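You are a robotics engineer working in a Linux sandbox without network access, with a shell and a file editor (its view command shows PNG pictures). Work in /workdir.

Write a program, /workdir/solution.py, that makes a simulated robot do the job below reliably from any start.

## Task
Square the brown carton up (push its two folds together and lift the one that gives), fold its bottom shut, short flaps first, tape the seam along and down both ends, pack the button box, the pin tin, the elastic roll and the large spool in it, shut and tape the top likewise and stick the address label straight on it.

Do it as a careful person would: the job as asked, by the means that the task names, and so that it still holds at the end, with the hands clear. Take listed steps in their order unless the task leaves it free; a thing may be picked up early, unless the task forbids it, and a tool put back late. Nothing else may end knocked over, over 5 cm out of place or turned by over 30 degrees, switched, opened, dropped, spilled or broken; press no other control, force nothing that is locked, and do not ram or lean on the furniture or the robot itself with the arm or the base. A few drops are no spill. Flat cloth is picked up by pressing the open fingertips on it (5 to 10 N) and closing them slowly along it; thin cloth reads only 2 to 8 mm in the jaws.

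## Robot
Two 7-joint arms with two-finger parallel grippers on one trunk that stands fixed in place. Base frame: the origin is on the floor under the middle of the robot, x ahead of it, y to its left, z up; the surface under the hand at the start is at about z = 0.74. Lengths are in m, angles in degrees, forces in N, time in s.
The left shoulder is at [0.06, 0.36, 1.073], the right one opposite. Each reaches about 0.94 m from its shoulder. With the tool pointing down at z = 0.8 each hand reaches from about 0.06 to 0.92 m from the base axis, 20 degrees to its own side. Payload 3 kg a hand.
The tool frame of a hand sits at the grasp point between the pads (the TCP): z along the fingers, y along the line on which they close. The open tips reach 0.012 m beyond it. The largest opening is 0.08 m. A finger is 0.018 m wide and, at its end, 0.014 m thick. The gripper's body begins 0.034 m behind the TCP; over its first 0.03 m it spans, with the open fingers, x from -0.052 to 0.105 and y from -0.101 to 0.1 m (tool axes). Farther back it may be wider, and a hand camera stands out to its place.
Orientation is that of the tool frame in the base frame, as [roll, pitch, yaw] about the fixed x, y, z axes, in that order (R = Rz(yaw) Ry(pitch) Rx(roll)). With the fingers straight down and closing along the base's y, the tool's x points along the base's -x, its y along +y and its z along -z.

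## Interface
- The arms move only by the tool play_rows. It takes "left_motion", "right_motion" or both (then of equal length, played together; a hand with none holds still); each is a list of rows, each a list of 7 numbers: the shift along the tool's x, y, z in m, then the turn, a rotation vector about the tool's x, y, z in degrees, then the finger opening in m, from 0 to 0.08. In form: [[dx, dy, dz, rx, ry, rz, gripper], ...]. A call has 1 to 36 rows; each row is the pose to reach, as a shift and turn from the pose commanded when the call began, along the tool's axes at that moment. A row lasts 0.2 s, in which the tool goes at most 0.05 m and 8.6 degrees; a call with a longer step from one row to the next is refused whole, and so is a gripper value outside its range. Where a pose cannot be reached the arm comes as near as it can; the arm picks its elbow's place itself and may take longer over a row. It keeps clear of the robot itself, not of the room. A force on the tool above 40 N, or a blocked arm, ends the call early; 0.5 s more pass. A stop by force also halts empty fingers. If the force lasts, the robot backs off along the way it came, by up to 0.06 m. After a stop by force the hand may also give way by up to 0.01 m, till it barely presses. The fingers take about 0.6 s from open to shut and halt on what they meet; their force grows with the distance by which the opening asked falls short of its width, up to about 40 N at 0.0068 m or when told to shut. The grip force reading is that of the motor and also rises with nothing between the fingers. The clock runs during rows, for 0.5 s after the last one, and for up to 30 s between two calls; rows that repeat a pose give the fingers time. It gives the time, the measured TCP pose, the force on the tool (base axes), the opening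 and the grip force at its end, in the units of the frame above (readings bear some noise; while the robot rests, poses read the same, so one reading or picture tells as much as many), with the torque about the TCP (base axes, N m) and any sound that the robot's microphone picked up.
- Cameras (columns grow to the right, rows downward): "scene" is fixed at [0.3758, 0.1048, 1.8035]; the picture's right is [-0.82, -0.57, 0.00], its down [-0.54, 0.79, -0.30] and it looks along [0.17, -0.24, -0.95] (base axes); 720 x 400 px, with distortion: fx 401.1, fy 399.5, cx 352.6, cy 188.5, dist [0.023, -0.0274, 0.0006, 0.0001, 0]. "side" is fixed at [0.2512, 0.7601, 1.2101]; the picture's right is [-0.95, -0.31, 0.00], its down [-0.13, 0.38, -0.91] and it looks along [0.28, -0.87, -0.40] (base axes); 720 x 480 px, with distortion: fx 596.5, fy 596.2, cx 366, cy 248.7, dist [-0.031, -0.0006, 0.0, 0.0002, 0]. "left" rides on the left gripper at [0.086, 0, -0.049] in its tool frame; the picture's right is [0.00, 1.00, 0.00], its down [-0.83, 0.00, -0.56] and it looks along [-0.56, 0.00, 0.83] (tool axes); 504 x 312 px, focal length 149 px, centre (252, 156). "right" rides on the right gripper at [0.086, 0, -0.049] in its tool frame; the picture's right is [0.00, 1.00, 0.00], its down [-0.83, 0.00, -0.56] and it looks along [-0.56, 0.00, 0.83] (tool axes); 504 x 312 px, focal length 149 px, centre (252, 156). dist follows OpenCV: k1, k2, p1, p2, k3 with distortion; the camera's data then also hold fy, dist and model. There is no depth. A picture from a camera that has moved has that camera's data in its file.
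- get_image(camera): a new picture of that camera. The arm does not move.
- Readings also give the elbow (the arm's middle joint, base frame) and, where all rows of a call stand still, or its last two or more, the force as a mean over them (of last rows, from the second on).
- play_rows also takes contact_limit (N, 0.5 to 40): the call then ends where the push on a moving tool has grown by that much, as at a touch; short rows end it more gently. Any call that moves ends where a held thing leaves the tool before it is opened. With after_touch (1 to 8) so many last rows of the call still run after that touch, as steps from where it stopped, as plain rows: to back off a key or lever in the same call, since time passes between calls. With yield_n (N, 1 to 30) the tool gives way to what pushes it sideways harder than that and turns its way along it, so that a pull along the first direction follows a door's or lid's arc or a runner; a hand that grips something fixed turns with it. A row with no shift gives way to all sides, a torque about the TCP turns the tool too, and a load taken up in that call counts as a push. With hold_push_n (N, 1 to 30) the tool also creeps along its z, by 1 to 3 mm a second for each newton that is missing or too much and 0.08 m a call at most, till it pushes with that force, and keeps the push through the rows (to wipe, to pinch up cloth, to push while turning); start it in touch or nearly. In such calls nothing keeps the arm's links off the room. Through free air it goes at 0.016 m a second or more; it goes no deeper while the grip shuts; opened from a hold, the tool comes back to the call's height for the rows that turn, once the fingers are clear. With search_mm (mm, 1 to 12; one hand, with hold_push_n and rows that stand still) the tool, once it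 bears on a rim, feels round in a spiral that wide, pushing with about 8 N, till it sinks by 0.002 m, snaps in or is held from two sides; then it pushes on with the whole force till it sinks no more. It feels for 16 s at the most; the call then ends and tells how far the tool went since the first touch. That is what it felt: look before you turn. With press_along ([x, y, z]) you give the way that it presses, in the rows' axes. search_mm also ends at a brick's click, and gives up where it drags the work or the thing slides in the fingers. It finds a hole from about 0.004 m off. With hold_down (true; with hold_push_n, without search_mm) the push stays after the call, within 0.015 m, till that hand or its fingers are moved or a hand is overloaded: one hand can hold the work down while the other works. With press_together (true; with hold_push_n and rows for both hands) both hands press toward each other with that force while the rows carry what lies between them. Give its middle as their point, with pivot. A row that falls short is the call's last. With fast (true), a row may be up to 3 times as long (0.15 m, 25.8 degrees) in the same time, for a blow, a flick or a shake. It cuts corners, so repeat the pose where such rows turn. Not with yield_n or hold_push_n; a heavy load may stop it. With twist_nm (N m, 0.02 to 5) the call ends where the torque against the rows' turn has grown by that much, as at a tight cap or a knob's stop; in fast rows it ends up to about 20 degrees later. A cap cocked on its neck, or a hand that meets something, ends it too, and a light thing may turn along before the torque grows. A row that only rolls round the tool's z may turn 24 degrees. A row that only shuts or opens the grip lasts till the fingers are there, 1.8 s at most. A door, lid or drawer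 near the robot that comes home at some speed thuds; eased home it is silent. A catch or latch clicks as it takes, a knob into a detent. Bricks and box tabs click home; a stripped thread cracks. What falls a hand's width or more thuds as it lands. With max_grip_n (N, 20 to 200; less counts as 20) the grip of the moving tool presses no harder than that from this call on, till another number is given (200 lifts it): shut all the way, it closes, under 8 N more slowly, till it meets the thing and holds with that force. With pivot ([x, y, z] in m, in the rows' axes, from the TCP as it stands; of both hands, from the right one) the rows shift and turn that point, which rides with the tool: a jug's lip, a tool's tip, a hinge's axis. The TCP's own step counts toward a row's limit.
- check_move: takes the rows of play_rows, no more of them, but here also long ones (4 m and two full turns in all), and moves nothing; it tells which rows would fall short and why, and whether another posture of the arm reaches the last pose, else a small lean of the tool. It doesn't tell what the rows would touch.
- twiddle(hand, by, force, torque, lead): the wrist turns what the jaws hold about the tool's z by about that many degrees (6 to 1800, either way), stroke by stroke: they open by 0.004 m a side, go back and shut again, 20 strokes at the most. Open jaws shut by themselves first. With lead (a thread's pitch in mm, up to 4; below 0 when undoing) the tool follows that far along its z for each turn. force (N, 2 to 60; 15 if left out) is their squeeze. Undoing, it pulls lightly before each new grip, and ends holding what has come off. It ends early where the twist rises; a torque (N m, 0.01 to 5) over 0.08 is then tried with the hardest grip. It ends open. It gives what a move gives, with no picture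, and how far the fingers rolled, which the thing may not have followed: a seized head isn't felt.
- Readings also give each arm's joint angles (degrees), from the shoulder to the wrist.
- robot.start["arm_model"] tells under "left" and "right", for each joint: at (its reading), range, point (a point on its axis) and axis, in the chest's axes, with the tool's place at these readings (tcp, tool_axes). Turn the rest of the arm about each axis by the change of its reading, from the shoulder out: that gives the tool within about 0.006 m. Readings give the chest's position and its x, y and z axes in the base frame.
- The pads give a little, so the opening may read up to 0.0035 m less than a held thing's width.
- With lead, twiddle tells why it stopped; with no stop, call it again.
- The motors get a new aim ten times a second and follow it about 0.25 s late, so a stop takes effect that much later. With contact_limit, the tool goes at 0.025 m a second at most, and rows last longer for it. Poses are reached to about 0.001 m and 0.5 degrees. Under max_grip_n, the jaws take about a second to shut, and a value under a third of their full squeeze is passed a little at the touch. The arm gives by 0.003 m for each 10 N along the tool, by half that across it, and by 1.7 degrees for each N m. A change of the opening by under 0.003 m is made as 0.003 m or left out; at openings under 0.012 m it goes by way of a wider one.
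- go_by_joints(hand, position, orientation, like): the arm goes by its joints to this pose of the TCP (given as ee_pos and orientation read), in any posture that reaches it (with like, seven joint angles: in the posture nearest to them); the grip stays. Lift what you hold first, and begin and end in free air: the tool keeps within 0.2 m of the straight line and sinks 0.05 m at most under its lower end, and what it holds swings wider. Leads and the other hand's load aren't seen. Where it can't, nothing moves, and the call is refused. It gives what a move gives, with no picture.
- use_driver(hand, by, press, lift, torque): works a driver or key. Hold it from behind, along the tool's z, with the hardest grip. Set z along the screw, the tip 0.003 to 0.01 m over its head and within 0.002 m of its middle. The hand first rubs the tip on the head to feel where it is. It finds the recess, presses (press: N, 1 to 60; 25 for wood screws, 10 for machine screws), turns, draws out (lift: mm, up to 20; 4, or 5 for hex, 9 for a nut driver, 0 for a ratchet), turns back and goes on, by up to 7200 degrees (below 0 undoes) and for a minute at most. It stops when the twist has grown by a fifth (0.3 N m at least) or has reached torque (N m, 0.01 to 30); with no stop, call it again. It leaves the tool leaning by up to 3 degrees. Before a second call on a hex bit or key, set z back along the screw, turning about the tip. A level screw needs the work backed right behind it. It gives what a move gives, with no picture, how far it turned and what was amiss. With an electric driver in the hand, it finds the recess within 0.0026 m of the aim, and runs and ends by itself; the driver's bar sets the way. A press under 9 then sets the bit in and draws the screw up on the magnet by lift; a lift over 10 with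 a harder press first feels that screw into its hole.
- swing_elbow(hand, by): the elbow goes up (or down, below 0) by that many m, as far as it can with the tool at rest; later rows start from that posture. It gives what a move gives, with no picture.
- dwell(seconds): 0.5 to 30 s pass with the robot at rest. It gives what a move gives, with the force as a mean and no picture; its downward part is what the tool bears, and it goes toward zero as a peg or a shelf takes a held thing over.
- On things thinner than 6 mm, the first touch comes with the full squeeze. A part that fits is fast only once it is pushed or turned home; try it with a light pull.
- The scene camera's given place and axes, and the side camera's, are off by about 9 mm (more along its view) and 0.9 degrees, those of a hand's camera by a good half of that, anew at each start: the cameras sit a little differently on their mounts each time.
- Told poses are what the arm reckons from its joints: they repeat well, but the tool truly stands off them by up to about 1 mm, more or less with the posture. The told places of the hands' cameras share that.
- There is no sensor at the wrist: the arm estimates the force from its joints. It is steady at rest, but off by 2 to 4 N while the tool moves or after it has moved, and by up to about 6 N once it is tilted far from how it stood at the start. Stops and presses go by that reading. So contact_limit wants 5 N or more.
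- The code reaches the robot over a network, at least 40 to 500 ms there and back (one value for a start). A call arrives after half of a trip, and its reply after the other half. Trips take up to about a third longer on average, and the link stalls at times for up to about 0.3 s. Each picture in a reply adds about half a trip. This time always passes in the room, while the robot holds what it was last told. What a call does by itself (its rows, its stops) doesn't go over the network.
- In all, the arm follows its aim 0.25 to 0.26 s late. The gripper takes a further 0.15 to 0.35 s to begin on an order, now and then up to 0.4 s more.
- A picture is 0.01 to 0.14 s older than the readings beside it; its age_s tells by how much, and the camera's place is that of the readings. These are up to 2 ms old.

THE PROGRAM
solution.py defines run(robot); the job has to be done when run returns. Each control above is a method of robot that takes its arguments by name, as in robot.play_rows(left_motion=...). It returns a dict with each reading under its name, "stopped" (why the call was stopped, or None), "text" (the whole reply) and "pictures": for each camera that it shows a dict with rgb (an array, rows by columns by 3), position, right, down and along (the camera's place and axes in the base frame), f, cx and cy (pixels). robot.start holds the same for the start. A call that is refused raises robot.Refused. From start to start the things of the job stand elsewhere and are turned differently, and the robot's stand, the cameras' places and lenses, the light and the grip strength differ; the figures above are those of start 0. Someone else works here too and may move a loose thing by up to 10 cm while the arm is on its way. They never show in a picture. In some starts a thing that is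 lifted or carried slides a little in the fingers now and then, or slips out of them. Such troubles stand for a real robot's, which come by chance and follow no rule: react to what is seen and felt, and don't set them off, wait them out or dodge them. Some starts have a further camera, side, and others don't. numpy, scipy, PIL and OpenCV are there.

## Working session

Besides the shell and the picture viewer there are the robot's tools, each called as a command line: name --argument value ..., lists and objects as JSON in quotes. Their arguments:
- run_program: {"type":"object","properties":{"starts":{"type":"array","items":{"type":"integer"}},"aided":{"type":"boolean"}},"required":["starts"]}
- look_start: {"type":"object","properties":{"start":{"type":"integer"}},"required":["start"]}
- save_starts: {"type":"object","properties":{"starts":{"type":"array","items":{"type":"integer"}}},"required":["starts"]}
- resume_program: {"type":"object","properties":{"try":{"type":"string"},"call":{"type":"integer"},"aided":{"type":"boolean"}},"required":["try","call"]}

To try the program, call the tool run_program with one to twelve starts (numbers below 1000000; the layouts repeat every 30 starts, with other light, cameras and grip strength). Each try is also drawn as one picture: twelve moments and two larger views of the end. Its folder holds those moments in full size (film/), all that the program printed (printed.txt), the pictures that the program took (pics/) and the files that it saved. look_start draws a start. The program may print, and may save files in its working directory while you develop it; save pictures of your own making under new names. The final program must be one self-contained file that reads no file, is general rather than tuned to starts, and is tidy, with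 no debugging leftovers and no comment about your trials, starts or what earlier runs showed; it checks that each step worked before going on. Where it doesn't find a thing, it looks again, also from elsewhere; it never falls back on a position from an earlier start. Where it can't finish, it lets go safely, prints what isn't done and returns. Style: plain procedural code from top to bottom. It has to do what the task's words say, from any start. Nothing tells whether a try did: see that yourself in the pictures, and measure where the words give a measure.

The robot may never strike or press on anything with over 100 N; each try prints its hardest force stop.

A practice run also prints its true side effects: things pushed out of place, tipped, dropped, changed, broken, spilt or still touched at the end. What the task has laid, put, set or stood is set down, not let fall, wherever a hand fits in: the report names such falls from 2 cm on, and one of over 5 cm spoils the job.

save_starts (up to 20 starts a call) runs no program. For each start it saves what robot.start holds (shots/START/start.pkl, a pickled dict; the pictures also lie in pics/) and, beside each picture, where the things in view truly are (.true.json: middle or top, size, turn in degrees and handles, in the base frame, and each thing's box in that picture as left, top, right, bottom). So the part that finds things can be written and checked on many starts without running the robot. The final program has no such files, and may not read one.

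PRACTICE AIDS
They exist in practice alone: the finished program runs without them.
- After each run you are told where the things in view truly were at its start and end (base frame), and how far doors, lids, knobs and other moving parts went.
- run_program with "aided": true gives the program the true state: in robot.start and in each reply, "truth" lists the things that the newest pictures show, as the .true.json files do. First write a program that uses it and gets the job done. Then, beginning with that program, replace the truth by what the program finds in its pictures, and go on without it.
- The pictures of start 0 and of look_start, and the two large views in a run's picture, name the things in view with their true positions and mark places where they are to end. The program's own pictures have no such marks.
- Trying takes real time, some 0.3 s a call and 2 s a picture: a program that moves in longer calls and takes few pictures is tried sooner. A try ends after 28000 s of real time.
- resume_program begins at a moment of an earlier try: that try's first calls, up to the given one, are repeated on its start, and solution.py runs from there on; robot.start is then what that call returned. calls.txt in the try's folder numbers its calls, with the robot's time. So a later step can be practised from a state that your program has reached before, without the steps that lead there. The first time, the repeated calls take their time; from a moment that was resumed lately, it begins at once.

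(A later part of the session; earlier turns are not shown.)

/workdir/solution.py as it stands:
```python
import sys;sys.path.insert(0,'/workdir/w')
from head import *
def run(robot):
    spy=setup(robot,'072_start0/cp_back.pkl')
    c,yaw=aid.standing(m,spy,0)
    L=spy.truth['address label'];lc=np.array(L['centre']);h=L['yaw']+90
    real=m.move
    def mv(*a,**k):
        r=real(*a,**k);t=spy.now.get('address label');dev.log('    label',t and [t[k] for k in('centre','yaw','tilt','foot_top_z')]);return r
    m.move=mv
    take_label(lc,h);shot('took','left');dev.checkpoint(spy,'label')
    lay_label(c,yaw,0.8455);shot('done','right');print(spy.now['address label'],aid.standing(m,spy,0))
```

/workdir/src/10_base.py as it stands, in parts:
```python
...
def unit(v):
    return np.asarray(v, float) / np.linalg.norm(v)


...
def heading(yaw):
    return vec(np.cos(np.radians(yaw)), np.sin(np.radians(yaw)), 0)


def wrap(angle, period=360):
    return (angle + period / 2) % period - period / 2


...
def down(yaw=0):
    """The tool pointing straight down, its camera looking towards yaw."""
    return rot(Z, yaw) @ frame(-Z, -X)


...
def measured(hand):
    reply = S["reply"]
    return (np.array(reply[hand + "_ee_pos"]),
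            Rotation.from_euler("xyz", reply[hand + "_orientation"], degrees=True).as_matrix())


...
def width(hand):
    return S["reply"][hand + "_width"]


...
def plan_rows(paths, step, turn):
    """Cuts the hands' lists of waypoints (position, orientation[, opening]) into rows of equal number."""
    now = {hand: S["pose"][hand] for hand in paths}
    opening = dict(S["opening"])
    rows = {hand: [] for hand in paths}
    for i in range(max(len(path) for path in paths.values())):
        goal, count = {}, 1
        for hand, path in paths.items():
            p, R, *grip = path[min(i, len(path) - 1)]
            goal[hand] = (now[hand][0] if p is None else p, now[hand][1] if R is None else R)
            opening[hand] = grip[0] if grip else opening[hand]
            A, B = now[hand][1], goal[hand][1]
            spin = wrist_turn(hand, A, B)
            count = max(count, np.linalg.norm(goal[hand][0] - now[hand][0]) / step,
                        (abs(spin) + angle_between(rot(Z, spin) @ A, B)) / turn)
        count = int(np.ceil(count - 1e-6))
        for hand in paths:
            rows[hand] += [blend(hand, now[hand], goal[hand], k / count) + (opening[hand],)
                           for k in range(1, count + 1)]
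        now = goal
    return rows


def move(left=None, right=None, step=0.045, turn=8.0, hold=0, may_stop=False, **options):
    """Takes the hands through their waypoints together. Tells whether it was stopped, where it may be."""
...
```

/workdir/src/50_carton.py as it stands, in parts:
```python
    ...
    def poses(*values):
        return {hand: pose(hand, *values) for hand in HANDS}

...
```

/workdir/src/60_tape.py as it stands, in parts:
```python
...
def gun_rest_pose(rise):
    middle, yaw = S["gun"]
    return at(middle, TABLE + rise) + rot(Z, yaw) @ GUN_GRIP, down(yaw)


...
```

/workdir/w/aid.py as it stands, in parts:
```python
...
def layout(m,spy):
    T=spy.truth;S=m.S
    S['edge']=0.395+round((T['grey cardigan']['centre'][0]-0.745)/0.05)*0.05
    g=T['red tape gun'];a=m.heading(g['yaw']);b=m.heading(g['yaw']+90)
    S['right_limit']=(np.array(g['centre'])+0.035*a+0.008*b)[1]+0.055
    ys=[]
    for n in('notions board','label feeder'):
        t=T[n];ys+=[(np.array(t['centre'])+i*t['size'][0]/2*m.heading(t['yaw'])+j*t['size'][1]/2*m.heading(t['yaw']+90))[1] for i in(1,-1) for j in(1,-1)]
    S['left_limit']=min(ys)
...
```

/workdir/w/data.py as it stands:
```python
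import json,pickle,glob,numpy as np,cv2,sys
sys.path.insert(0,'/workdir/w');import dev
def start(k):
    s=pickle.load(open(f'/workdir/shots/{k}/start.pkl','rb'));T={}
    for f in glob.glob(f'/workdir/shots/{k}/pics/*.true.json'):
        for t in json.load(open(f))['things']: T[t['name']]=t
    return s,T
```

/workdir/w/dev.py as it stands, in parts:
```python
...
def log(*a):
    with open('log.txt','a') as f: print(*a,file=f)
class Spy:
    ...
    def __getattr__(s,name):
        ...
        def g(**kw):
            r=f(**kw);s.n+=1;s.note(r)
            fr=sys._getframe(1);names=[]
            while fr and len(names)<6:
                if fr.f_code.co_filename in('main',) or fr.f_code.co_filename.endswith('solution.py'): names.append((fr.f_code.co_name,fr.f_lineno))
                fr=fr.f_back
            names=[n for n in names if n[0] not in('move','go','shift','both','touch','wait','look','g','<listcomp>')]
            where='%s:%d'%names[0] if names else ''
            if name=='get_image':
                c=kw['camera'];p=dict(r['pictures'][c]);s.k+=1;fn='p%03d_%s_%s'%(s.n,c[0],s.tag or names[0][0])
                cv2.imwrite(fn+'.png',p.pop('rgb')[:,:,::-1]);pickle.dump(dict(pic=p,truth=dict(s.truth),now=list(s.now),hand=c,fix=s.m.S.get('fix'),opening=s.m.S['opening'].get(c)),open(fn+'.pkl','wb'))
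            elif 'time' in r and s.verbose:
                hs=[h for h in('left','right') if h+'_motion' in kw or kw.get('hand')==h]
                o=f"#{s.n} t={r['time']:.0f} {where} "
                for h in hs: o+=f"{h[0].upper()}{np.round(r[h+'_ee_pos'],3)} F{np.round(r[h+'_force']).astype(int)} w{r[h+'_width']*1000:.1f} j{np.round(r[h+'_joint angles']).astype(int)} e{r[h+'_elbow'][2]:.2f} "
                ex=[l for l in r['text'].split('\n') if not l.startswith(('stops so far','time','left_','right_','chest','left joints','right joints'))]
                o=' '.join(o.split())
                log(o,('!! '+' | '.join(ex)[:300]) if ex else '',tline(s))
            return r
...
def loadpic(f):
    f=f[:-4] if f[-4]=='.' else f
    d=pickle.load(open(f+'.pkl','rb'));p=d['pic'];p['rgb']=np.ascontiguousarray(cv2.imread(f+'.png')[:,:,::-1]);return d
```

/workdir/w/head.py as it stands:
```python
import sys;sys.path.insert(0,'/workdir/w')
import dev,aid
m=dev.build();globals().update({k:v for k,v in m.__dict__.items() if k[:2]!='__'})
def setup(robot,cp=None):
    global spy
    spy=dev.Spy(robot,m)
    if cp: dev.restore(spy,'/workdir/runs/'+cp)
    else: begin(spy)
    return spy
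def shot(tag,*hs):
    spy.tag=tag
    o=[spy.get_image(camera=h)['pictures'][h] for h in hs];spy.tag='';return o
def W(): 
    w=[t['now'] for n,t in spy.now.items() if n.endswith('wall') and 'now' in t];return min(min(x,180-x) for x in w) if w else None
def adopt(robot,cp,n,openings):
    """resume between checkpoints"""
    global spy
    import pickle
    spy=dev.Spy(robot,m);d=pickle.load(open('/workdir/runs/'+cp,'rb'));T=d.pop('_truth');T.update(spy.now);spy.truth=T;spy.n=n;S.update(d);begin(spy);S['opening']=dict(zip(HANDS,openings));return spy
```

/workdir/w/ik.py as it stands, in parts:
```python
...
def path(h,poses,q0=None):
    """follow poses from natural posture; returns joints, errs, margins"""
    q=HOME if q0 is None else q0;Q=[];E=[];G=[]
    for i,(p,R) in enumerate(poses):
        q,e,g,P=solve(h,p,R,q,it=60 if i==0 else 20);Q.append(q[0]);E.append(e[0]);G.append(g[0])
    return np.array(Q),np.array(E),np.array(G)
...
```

View /workdir/w/a.png

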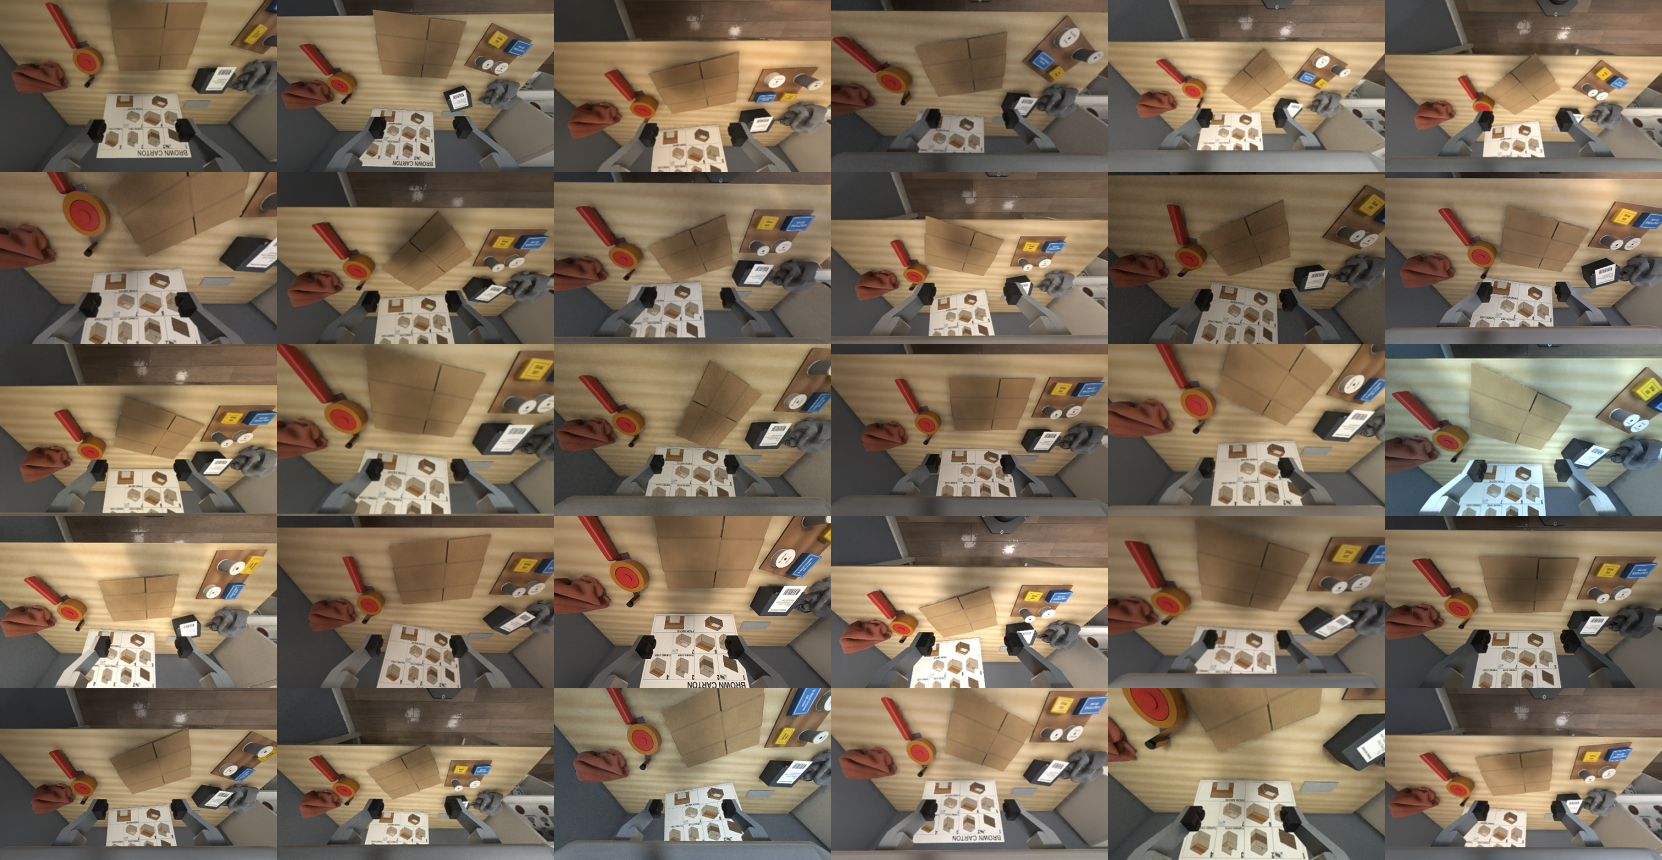

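```bash
cd /workdir; cat > src/20_vision.py <<'E'
# ---------------------------------------------------------------- seeing

# A view holds maps of how much each pixel looks like an edge of some direction or like some colour.
# A model is an array with a row for each point: its place, the way of its edge, its map and its weight.
EDGE_MAPS = 12
COLOURS = ("card", "wood", "red", "orange", "blue", "yellow", "white", "dark")


def camera(view):
    """The true place and axes of the camera that took the view."""
    error = S["mount"][view["hand"]]
    return view["origin"] + view["axes"] @ error[:3], view["axes"] @ Rotation.from_rotvec(error[3:]).as_matrix()


def project(view, points):
    origin, axes = camera(view)
    q = (points - origin) @ axes
    pixels = view["centre"] + view["focal"] * q[..., :2] / np.maximum(q[..., 2:], 1e-3)
    return pixels.clip(-999, 1999).astype(np.float32)


def sample(image, pixels, outside=0.0):
    flat = pixels.reshape(-1, pixels.shape[-2], 2)
    values = cv2.remap(image, flat, None, cv2.INTER_LINEAR, borderValue=(outside,) * 3)
    return values.reshape(pixels.shape[:-1] + image.shape[2:])


def corners(xs, ys, zs):
    return np.array([[x, y, z] for x in xs for y in ys for z in zs], float)


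def free_pixels(view):
    """1 where the hand's own fingers and body do not hide the room."""
    p, R = view["tool"]
    half = view["opening"] / 2
    parts = [corners((-0.03, 0.03), (-0.1, 0.1), (-0.033, -0.06))]
    for side in (1, -1):
        parts.append(np.r_[corners((-0.012, 0.012), (side * (half - 0.002), side * (half + 0.017)), (0.015, -0.01)),
                           corners((-0.014, 0.014), (side * half, side * (half + 0.031)), (-0.035,))])
    free = np.ones(view["rgb"].shape[:2], np.float32)
    for part in parts:
        cv2.fillConvexPoly(free, cv2.convexHull(project(view, p + part @ R.T).astype(np.int32)), 0)
    return free


def tones(rgb):
    """Brightness, redness and yellowness, as logarithms."""
    red, green, blue = np.moveaxis(np.log(rgb + 4), -1, 0)
    return np.stack([green, red - green, green - blue], -1)


def edge_maps(rgb):
    level = cv2.GaussianBlur(rgb, (0, 0), 4) + 12
    slopes = [cv2.Sobel(rgb, -1, i, 1 - i, scale=1 / 8) / level for i in (1, 0)]
    slopes = [s @ np.float32([[0.3, 2, 0], [0.4, -2, 1.5], [0.3, 0, -1.5]]) for s in slopes]
    angles = np.arange(EDGE_MAPS) * np.pi / EDGE_MAPS
    across = np.array([np.linalg.norm(slopes[1] * np.cos(a) - slopes[0] * np.sin(a), axis=2) for a in angles])
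    strength = np.maximum(across - 0.7 * np.roll(across, EDGE_MAPS // 2, 0) - 0.005, 0)
    return strength / (strength + 0.06)


def colour_maps(tone):
    """From -1 to 1 for each of COLOURS; tone is taken relative to the table's."""
    light, red, yellow = np.moveaxis(tone, -1, 0)
    warm = red + yellow
    card = np.minimum.reduce([(warm - 0.09) / 0.05, (0.45 - red) / 0.1, (0.55 - yellow) / 0.1, (light + 1.7) / 0.3])
    wood = np.minimum.reduce([(0.09 - warm) / 0.05, (warm + 0.17) / 0.05, (0.08 - abs(red)) / 0.03, (light + 0.9) / 0.2])
    maps = [card, wood,
            np.minimum((red - 0.68) / 0.15, (0.35 - yellow) / 0.15),
            np.minimum.reduce([(yellow - 0.45) / 0.15, (red - 0.16) / 0.08, (0.75 - red) / 0.1]),
            np.minimum((-0.62 - warm) / 0.15, (light + 1.3) / 0.3),
            np.minimum.reduce([(yellow - 0.35) / 0.15, (0.2 - red) / 0.08, (light + 0.8) / 0.2]),
            np.minimum.reduce([(-0.15 - warm) / 0.07, (warm + 0.55) / 0.1, (light + 0.15) / 0.2]),
            (-0.75 - light) / 0.3]
    return np.clip(maps, -1, 1)


def table_tone(view, tone):
    """The table's tone: the commonest hue on the plane before the robot, where it is well lit."""
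    pixels = project(view, corners(np.linspace(0.4, 0.9, 50), np.linspace(-0.6, 0.4, 100), (TABLE,)))
    seen = sample(tone, pixels)[sample(view["free"], pixels) > 0.99]
    seen = seen[seen[:, 1] + seen[:, 2] > np.percentile(seen[:, 1] + seen[:, 2], 20)]
    light = seen[seen[:, 0] > np.percentile(seen[:, 0], 65)]
    return np.median(light, 0) - vec(0.05, 0, 0)


def make_view(hand, picture, tool, opening):
    rgb = cv2.GaussianBlur(picture["rgb"].astype(np.float32), (0, 0), 0.6)
    view = {"hand": hand, "rgb": rgb, "tool": tool, "opening": opening, "origin": np.array(picture["position"]),
            "axes": np.array([picture[k] for k in ("right", "down", "along")]).T,
            "focal": picture["f"], "centre": vec(picture["cx"], picture["cy"])}
    view["free"] = free_pixels(view)
    tone = tones(cv2.GaussianBlur(rgb, (0, 0), 0.8))
    view["tone"] = (tone - table_tone(view, tone)).astype(np.float32)
    view["maps"] = np.concatenate([edge_maps(rgb), colour_maps(view["tone"])]).astype(np.float32)
    return view


def look(hand):
    picture = S["robot"].get_image(camera=hand)["pictures"][hand]
    return make_view(hand, picture, measured(hand), width(hand))
E
cat > w/vis.py <<'E'
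import sys,glob,pickle;sys.path.insert(0,'/workdir/w')
from head import *
import data
S['mount']={h:np.zeros(6) for h in HANDS}
MO=vec(0.086,0,-0.049)
def tool_of(p):
    A=np.array([p[k] for k in('right','down','along')]).T
    c,s=np.cos(np.radians(34)),np.sin(np.radians(34))
    M=np.array([[0,1,0],[-c,0,-s],[-s,0,c]]).T
    R=A@M.T;return np.array(p['position'])-R@MO,R
def load(f,opening=None):
    f=glob.glob(f)[0] if '*' in f else f
    d=dev.loadpic(f);o=opening if opening is not None else d.get('opening') or 0.08
    v=make_view(d['hand'],d['pic'],d.get('tool') or tool_of(d['pic']),d.get('width',o));v['truth']=d['truth'];v['now']=d['now'];v['name']=f;return v
def startview(k,h):
    s,T=data.start(k);v=make_view(h,s['pictures'][h],tool_of(s['pictures'][h]),0.08);v['truth']=T;return v
def ortho(v,o,a,b,na,nb,res,img=None):
    P=o+res*((np.arange(na)-na/2)[:,None,None]*a+(np.arange(nb)-nb/2)[None,:,None]*b)
    return sample(v['rgb'] if img is None else img,project(v,P))
def save(ims,nc=1,f='/workdir/w/a.png'):
    H=max(i.shape[0] for i in ims);W=max(i.shape[1] for i in ims);nr=(len(ims)+nc-1)//nc;M=np.zeros((nr*H,nc*W,3),np.uint8)
    for k,i in enumerate(ims): M[k//nc*H:k//nc*H+i.shape[0],k%nc*W:k%nc*W+i.shape[1]]=np.clip(i,0,255)
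    cv2.imwrite(f,M[:,:,::-1])
def classes(v):
    col=np.array([[150,90,40],[220,220,120],[255,0,0],[255,140,0],[0,80,255],[255,255,0],[255,255,255],[40,40,40]],float)
    c=v['maps'][EDGE_MAPS:];o=col[c.argmax(0)];o[c.max(0)<0]=(110,130,130);return o*(0.5+0.5*v['free'][...,None])
E
cat > /tmp/t.py <<'E'
import sys;sys.path.insert(0,'/workdir/w')
from vis import *
import time
s,T=data.start(0);print(tool_of(s['pictures']['left']),s['left_ee_pos'])
ims=[]
for k,h in((0,'right'),(17,'right'),(18,'right'),(10,'right'),(2,'left'),(21,'left'),(17,'left'),(7,'left'),(28,'right')):
    t=time.time();v=startview(k,h);ims.append(classes(v))
print(time.time()-t)
for f in('runs/049_start0/p006*','runs/049_start1/p006*','runs/049_start2/p009*'):
    v=load(f);t=v['truth']['brown carton'];c=np.array(t['centre'])+0.07*heading(t['yaw']);y=t['yaw']+90
    im=ortho(v,at(c,0.75),-heading(y),-heading(y+90),312,504,0.001)*1.2
    cv2.rectangle(im,(252-170,156-120),(252+170,156+120),(0,255,0),1);ims.append(im)
save(ims,3)
for n,t in v['truth'].items():
    if 'carton' in n and 'leaf' not in n: print(n,(rot(Z,-y)@(np.array(t.get('centre',t.get('top')))-at(c,0.74))).round(4),t.get('size'))
E
python3 /tmp/t.py
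```

```text
(array([0.5737, 0.3135, 0.9816]), array([[-1.    , -0.0001,  0.0031],
       [-0.0002,  1.    , -0.0015],
       [-0.0031, -0.0014, -1.    ]])) [0.5722, 0.3128, 0.9821]
0.07886719703674316
brown carton [-0.     0.07   0.002] [0.2, 0.101, 0.004]
brown carton inside [-0.0444  0.0697  0.073 ] [0.188, 0.128]
brown carton back bottom flap [-0.0875 -0.07    0.011 ] None
brown carton front bottom flap [-0.0856  0.0697  0.002 ] None
brown carton left bottom flap [-0.082   0.1008  0.008 ] None
brown carton back wall [-0.0009 -0.0699  0.011 ] None
brown carton left wall [0.0002 0.0998 0.008 ] None
brown carton back top flap [ 0.0855 -0.0709  0.011 ] None
brown carton left top flap [0.0834 0.0987 0.008 ] None
brown carton front top flap [0.0863 0.0691 0.002 ] None
```

View /workdir/w/a.png

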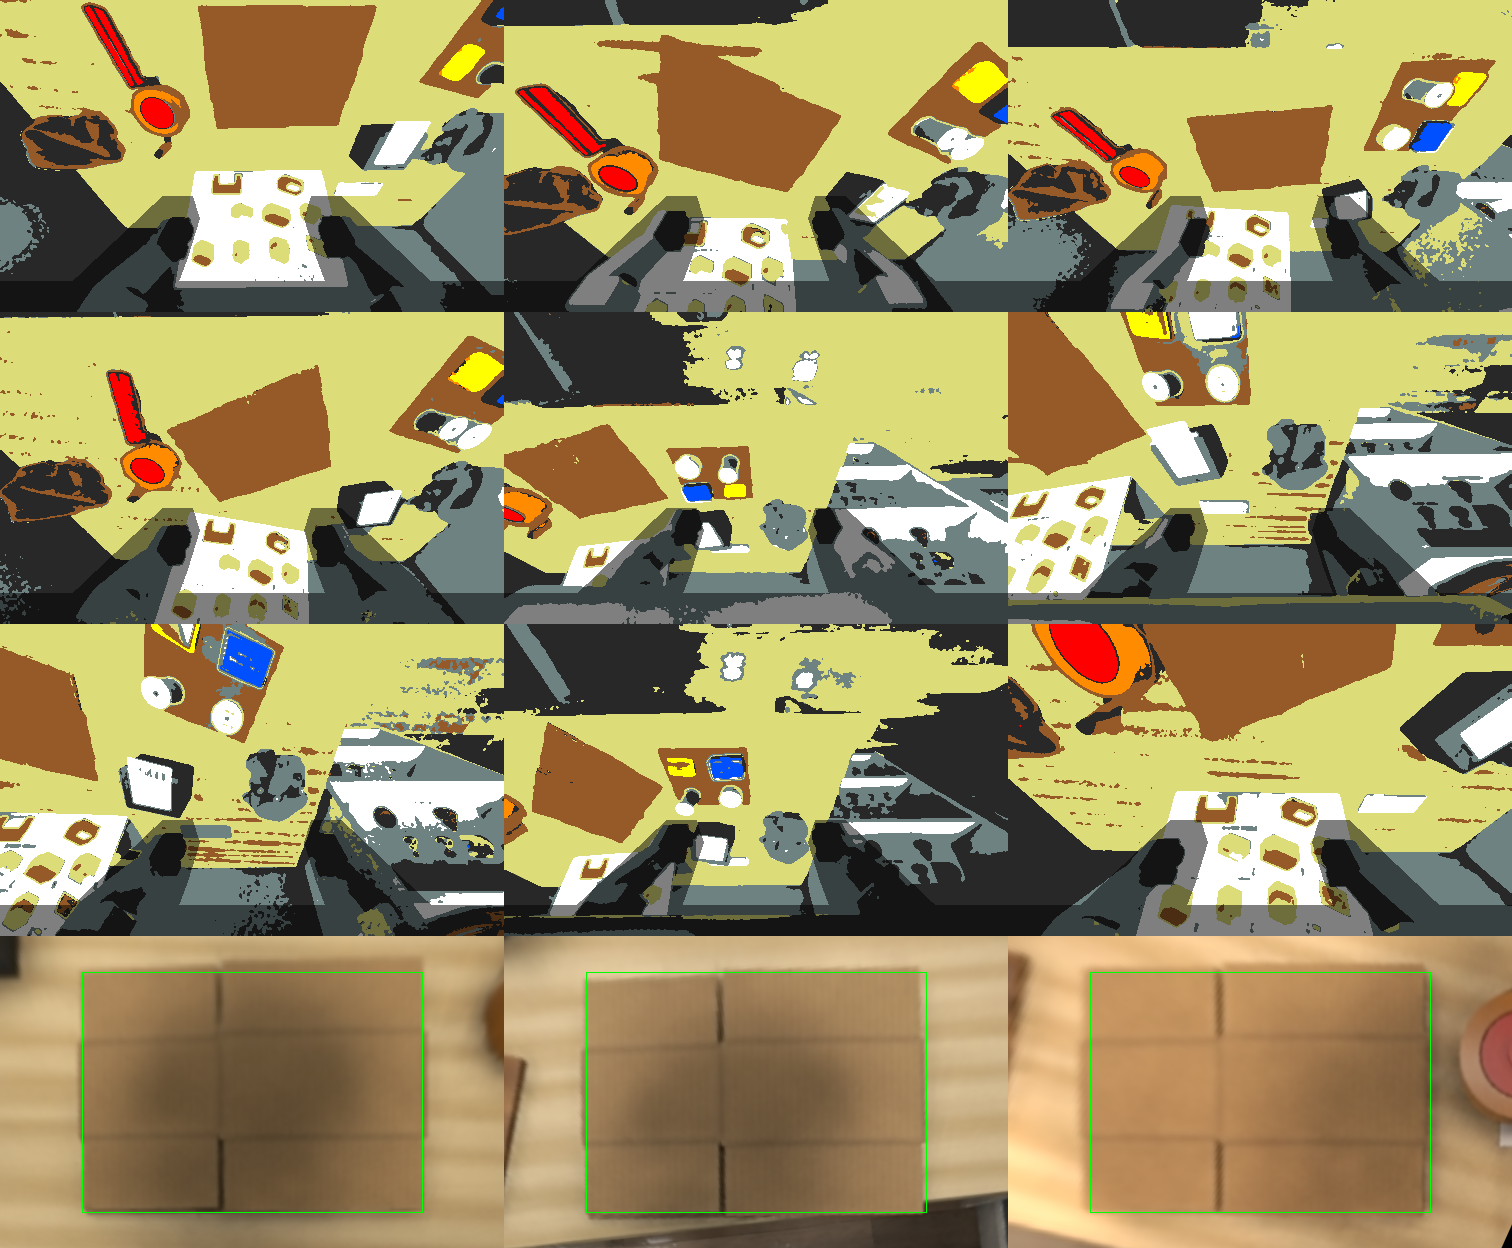

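```bash
cd /workdir; cat >> src/20_vision.py <<'E'


def edges(*points, closed=False, spacing=0.005):
    """The part of a model that expects an edge along a line through these points."""
    points = np.array(points + points[:1] * closed, float)
    rows = []
    for a, b in zip(points, points[1:]):
        count = max(1, round(np.linalg.norm(b - a) / spacing))
        rows += [np.r_[a + (b - a) * (k + 0.5) / count, unit(b - a), -1, 1] for k in range(count)]
    return np.array(rows)


def patch(points, colour, weight=1.0):
    """The part of a model that expects a colour at these points, or any other if the weight is below 0."""
    return np.array([np.r_[p, X, EDGE_MAPS + COLOURS.index(colour), weight / len(points)] for p in points])


def rectangle(half_x, half_y, z):
    return corners((half_x, -half_x), (half_y, -half_y), (z,))[[0, 1, 3, 2]]


def circle(radius, z, count=24):
    return np.array([at(radius * heading(360 * k / count), z) for k in range(count)])


def placed(points, pose):
    """Points over the table in a thing's own axes, in the base frame; pose is x, y and yaw."""
    return points @ rot(Z, pose[2]).T + at(pose, TABLE)


def hidden(points, origin, faces):
    """Which points lie behind one of the rectangular faces, seen from origin."""
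    covered = np.zeros(len(points), bool)
    rays = points - origin
    for face in faces:
        a, b = face[1] - face[0], face[3] - face[0]
        normal = unit(np.cross(a, b))
        share = (face[0] - origin) @ normal / (rays @ normal + 1e-12)
        hit = origin + share[:, None] * rays - face[0]
        covered |= ((share > 0) & ((1 - share) * abs(rays @ normal) > 0.001)
                    & (0 < hit @ a) & (hit @ a < a @ a) & (0 < hit @ b) & (hit @ b < b @ b))
    return covered


def agreement(view, model, points, ways, shifts):
    """For each shift of the model's points, their weighted sum on the maps, and the weight of those in sight."""
    pixels = project(view, points + shifts[:, None])
    middle = points + shifts.mean(0)
    du, dv = (project(view, middle + 0.002 * ways) - project(view, middle)).T
    layer = np.where(model[:, 6] < 0, np.round(np.arctan2(dv, du) / np.pi * EDGE_MAPS) % EDGE_MAPS, model[:, 6])
    seen = sample(view["free"], pixels)
    height, breadth = view["free"].shape
    pixels[..., 1] += layer * height
    values = sample(view["maps"].reshape(-1, breadth), pixels)
    return (values * seen) @ model[:, 7], seen @ abs(model[:, 7])


def scores(views, model, poses, yaw, faces=()):
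    """How well the model fits the views at each of the places poses, turned by yaw."""
    middle = np.r_[poses.mean(0), yaw]
    points, ways = placed(model[:, :3], middle), model[:, 3:6] @ rot(Z, yaw).T
    shifts = np.c_[poses - middle[:2], np.zeros(len(poses))]
    total, weight = 0, 0
    for view in views:
        keep = ~hidden(points, camera(view)[0], [placed(face, middle) for face in faces])
        if keep.any():
            sums = agreement(view, model[keep], points[keep], ways[keep], shifts)
            total, weight = total + sums[0], weight + sums[1]
    return total / (weight + 0.1 * abs(model[:, 7]).sum())


def search(views, model, pose, spans, step, turn, faces=()):
    """The pose that fits best within spans (in x, y and yaw) of the given one, and its score."""
    xs, ys, yaws = (middle + size * np.arange(-round(span / size), round(span / size) + 1)
                    for middle, span, size in zip(pose, spans, (step, step, turn)))
    places = corners(xs, ys, (0,))[:, :2]
    table = np.array([scores(views, model, places, yaw, faces) for yaw in yaws])
    i, j = np.unravel_index(table.argmax(), table.shape)
    return np.r_[places[j], yaws[i]], table[i, j]


def fit(views, model, pose, span=0.012, turn=6, faces=()):
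    """Moves a model of edges to where it fits best, near the given pose."""
    coarse = np.degrees(0.003 / abs(model[:, :2]).max())
    pose, _ = search(views, model, pose, (span, span, turn), 0.003, coarse, faces)
    for share in (0.3, 0.1):
        pose, score = search(views, model, pose, vec(0.009, 0.009, min(turn, 3 * coarse)) * share,
                             0.003 * share, coarse * share, faces)
    return pose, score
E
cat > /tmp/t.py <<'E'
import sys;sys.path.insert(0,'/workdir/w')
from vis import *
from scipy.optimize import minimize
for k in range(0,30,6):
    s,T=data.start(k)
    for h in HANDS:
        p=s['pictures'][h];R=Rotation.from_euler('xyz',s[h+'_orientation'],degrees=True).as_matrix()
        print(k,h,R.T@(np.array(p['position'])-s[h+'_ee_pos']),R.T@p['along'],R.T@p['right'])
def tmodel(T):
    o=[]
    def add(M,t):
        M=M.copy();M[:,:3]=placed(M[:,:3],(*t['centre'][:2],t.get('yaw',0)));M[:,3:6]=M[:,3:6]@rot(Z,t.get('yaw',0)).T;o.append(M)
    for n in('address label','button box','pin tin','notions board'):
        t=T[n];add(edges(*rectangle(t['size'][0]/2,t['size'][1]/2,{'address label':0.0752}.get(n,t['foot_top_z'][1]-TABLE)),closed=True,spacing=0.003 if n[0]!='n' else 0.008),t)
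    for n in('elastic roll','large spool'):
        t=T[n];add(edges(*circle(t['size'][0]/2,t['foot_top_z'][1]-TABLE,40),closed=True),t)
    t=T['brown carton'];c=np.array(t['centre'])+0.07*heading(t['yaw'])
    add(edges(*rectangle(0.121,0.17,0.009),closed=True,spacing=0.01),dict(centre=c,yaw=t['yaw']+90))
    return np.vstack(o)
out={}
for k in range(4):
  for h in HANDS:
    V=[load(f) for f in sorted(glob.glob(f'runs/049_start{k}/p*_{h[0]}_*.png'))];M=tmodel(V[-1]['truth'])
    raw=[v['maps'] for v in V];x=np.zeros(6);sc=np.array([.005]*3+[.01]*3)
    for blur in(3,1.5,0):
        for v,r in zip(V,raw): v['maps']=np.array([cv2.GaussianBlur(a,(0,0),blur) for a in r]) if blur else r
        def cost(x):
            S['mount'][h]=x*sc;a=[agreement(v,M,M[:,:3],M[:,3:6],np.zeros((1,3))) for v in V];return -sum(i[0][0] for i in a)/sum(i[1][0] for i in a)+0.0005*x@x
        x=minimize(cost,x,method='Powell',options=dict(xtol=0.01,ftol=1e-5)).x
    print(k,h,len(V),(x*sc*([1000]*3+[57.3]*3)).round(2),round(cost(x),3));out[k,h]=x*sc
pickle.dump(out,open('w/mounts049.pkl','wb'))
E
time python3 /tmp/t.py
```

```text
0 left [ 0.0847  0.0008 -0.0482] [-0.5618 -0.0011  0.8273] [0.0001 1.     0.0014]
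0 right [ 0.0856  0.0003 -0.0495] [-0.562  -0.0015  0.8271] [-0.0003  1.      0.0015]
6 left [ 0.0843  0.0004 -0.0481] [-0.5629 -0.0012  0.8265] [-0.0011  1.      0.0007]
6 right [ 0.0857  0.0001 -0.0494] [-0.5627 -0.0013  0.8267] [-0.0008  1.      0.001 ]
12 left [ 0.087   0.0002 -0.0485] [-0.5617  0.0005  0.8274] [-0.0005  1.     -0.0009]
12 right [ 0.0864  0.0002 -0.0493] [-0.562  -0.0008  0.8271] [-0.0007  1.      0.0004]
18 left [ 0.0853  0.0011 -0.0484] [-0.5626 -0.001   0.8268] [-0.0008  1.      0.0007]
18 right [ 0.0855  0.0003 -0.0492] [-0.562  -0.0021  0.8271] [-0.0012  1.      0.0016]
24 left [ 0.0865  0.0016 -0.0478] [-0.5624 -0.0029  0.8268] [-0.0018  1.      0.0022]
24 right [ 0.0862  0.0005 -0.0495] [-0.5618 -0.0019  0.8273] [-0.0004  1.      0.002 ]
0 left 6 [ 0.26 -3.   -1.69 -0.36  0.08  0.26] -0.671
0 right 4 [ 0.03 -1.09  5.9   0.53 -0.13  0.53] -0.654
1 left 6 [-3.17  3.74 -6.99 -0.02  0.23 -0.17] -0.688
1 right 4 [-3.37  1.66  3.06  0.17 -0.29  0.52] -0.666
2 left 6 [-1.42  3.69 -8.39 -0.63  0.04  0.42] -0.684
2 right 4 [ 1.19 -5.18  6.8   0.21  0.01  0.35] -0.645
3 left 6 [-0.21 -0.13 -4.53 -0.05 -0.29 -0.09] -0.672
3 right 4 [-2.57  5.81 -4.47 -0.15  0.24 -0.38] -0.645
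real	0m12.604s
user	0m12.049s
sys	0m0.491s
```

```bash
cd /workdir; python3 - <<'E'
s=open('w/dev.py').read()
s=s.replace("opening=s.m.S['opening'].get(c))","opening=s.m.S['opening'].get(c),width=s.m.S['reply'].get(c+'_width'),tool=s.m.measured(c) if c in('left','right') else None,mount=s.m.S.get('mount'),keys=list(r))")
open('w/dev.py','w').write(s)
s=open('w/vis.py').read()
s=s.replace("c,s=np.cos(np.radians(34)),np.sin(np.radians(34))","c,s=0.8271,0.5620")
open('w/vis.py','w').write(s)
E
cat > /tmp/t.py <<'E'
import sys;sys.path.insert(0,'/workdir/w')
from vis import *
MT=pickle.load(open('w/mounts049.pkl','rb'));ims=[]
for k,f in((2,'p006'),(1,'p014'),(3,'p009'),(0,'p009')):
    v=load(f'runs/049_start{k}/{f}*png');S['mount'][v['hand']]=MT[k,v['hand']];p,R=v['tool']
    for side in(-1,1):
        c=project(v,p+R@vec(0,side*0.046,0.002));u0,v0=int(c[0])-30,int(c[1])-30;z=7
        im=cv2.resize(v['rgb'][v0:v0+60,u0:u0+60],None,fx=z,fy=z,interpolation=cv2.INTER_CUBIC);im=(255*(im.clip(0,255)/255)**0.6).astype(np.uint8).copy()
        C=corners((-0.0088,0.0088),(side*0.04,side*0.0508),(-0.0075,0.0105));uv=((project(v,p+C@R.T)-(u0,v0)+0.5)*z).astype(int)
        for i in range(8):
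            for b in(1,2,4):
                if not i&b: cv2.line(im,tuple(uv[i].tolist()),tuple(uv[i|b].tolist()),(0,255,0),1)
        ims.append(im)
save(ims,4)
E
python3 /tmp/t.py
```

```text
(no output)
```

View /workdir/w/a.png

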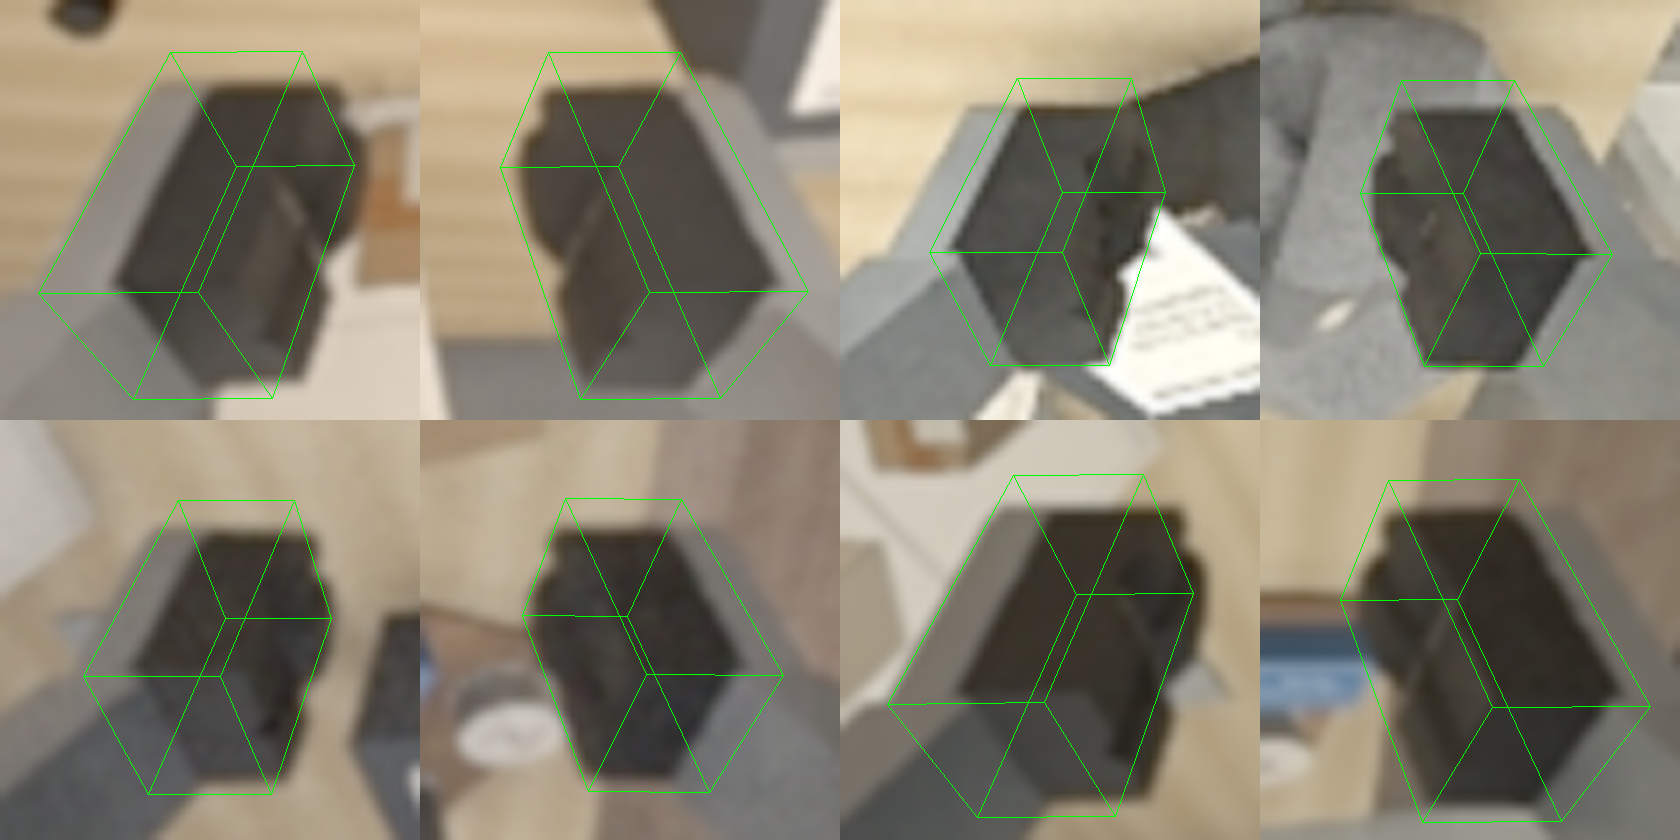

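```bash
cd /workdir; cat > solution.py <<'E'
import sys;sys.path.insert(0,'/workdir/w')
from head import *
def run(robot):
    spy=setup(robot);S['mount']={h:np.zeros(6) for h in HANDS}
    move(left=(vec(0.42,0.15,1.1),down(0)),right=(vec(0.42,-0.35,1.1),down(0)));shot('wide',*HANDS)
    R=rot(Y,35)@down(0)
    move(left=(vec(0.6,0.1,1.02),R),right=(vec(0.6,-0.3,1.02),R));shot('back',*HANDS)
    T=spy.truth;aid.gun(m,spy);b=np.array(T['notions board']['centre'])
    move(left=(at(b,0.97),down(0)),right=gun_rest_pose(0.16));shot('near',*HANDS)
    move(left=(at(b,0.97),down(-70)),right=(gun_rest_pose(0.16)[0],down(S['gun'][1]+60)));shot('turned',*HANDS)
    for n in('button box','large spool'):
        t=T[n];go('left',at(t['centre'],0.91),down(wrap(t['yaw']+45,180)-45 if n[0]=='b' else -45));shot(n[-3:],'left')
    L=T['address label'];go('left',at(L['centre'],0.96)-0.04*heading(L['yaw']+90),down(L['yaw']+90));shot('label','left')
E
```

```text
(no output)
```

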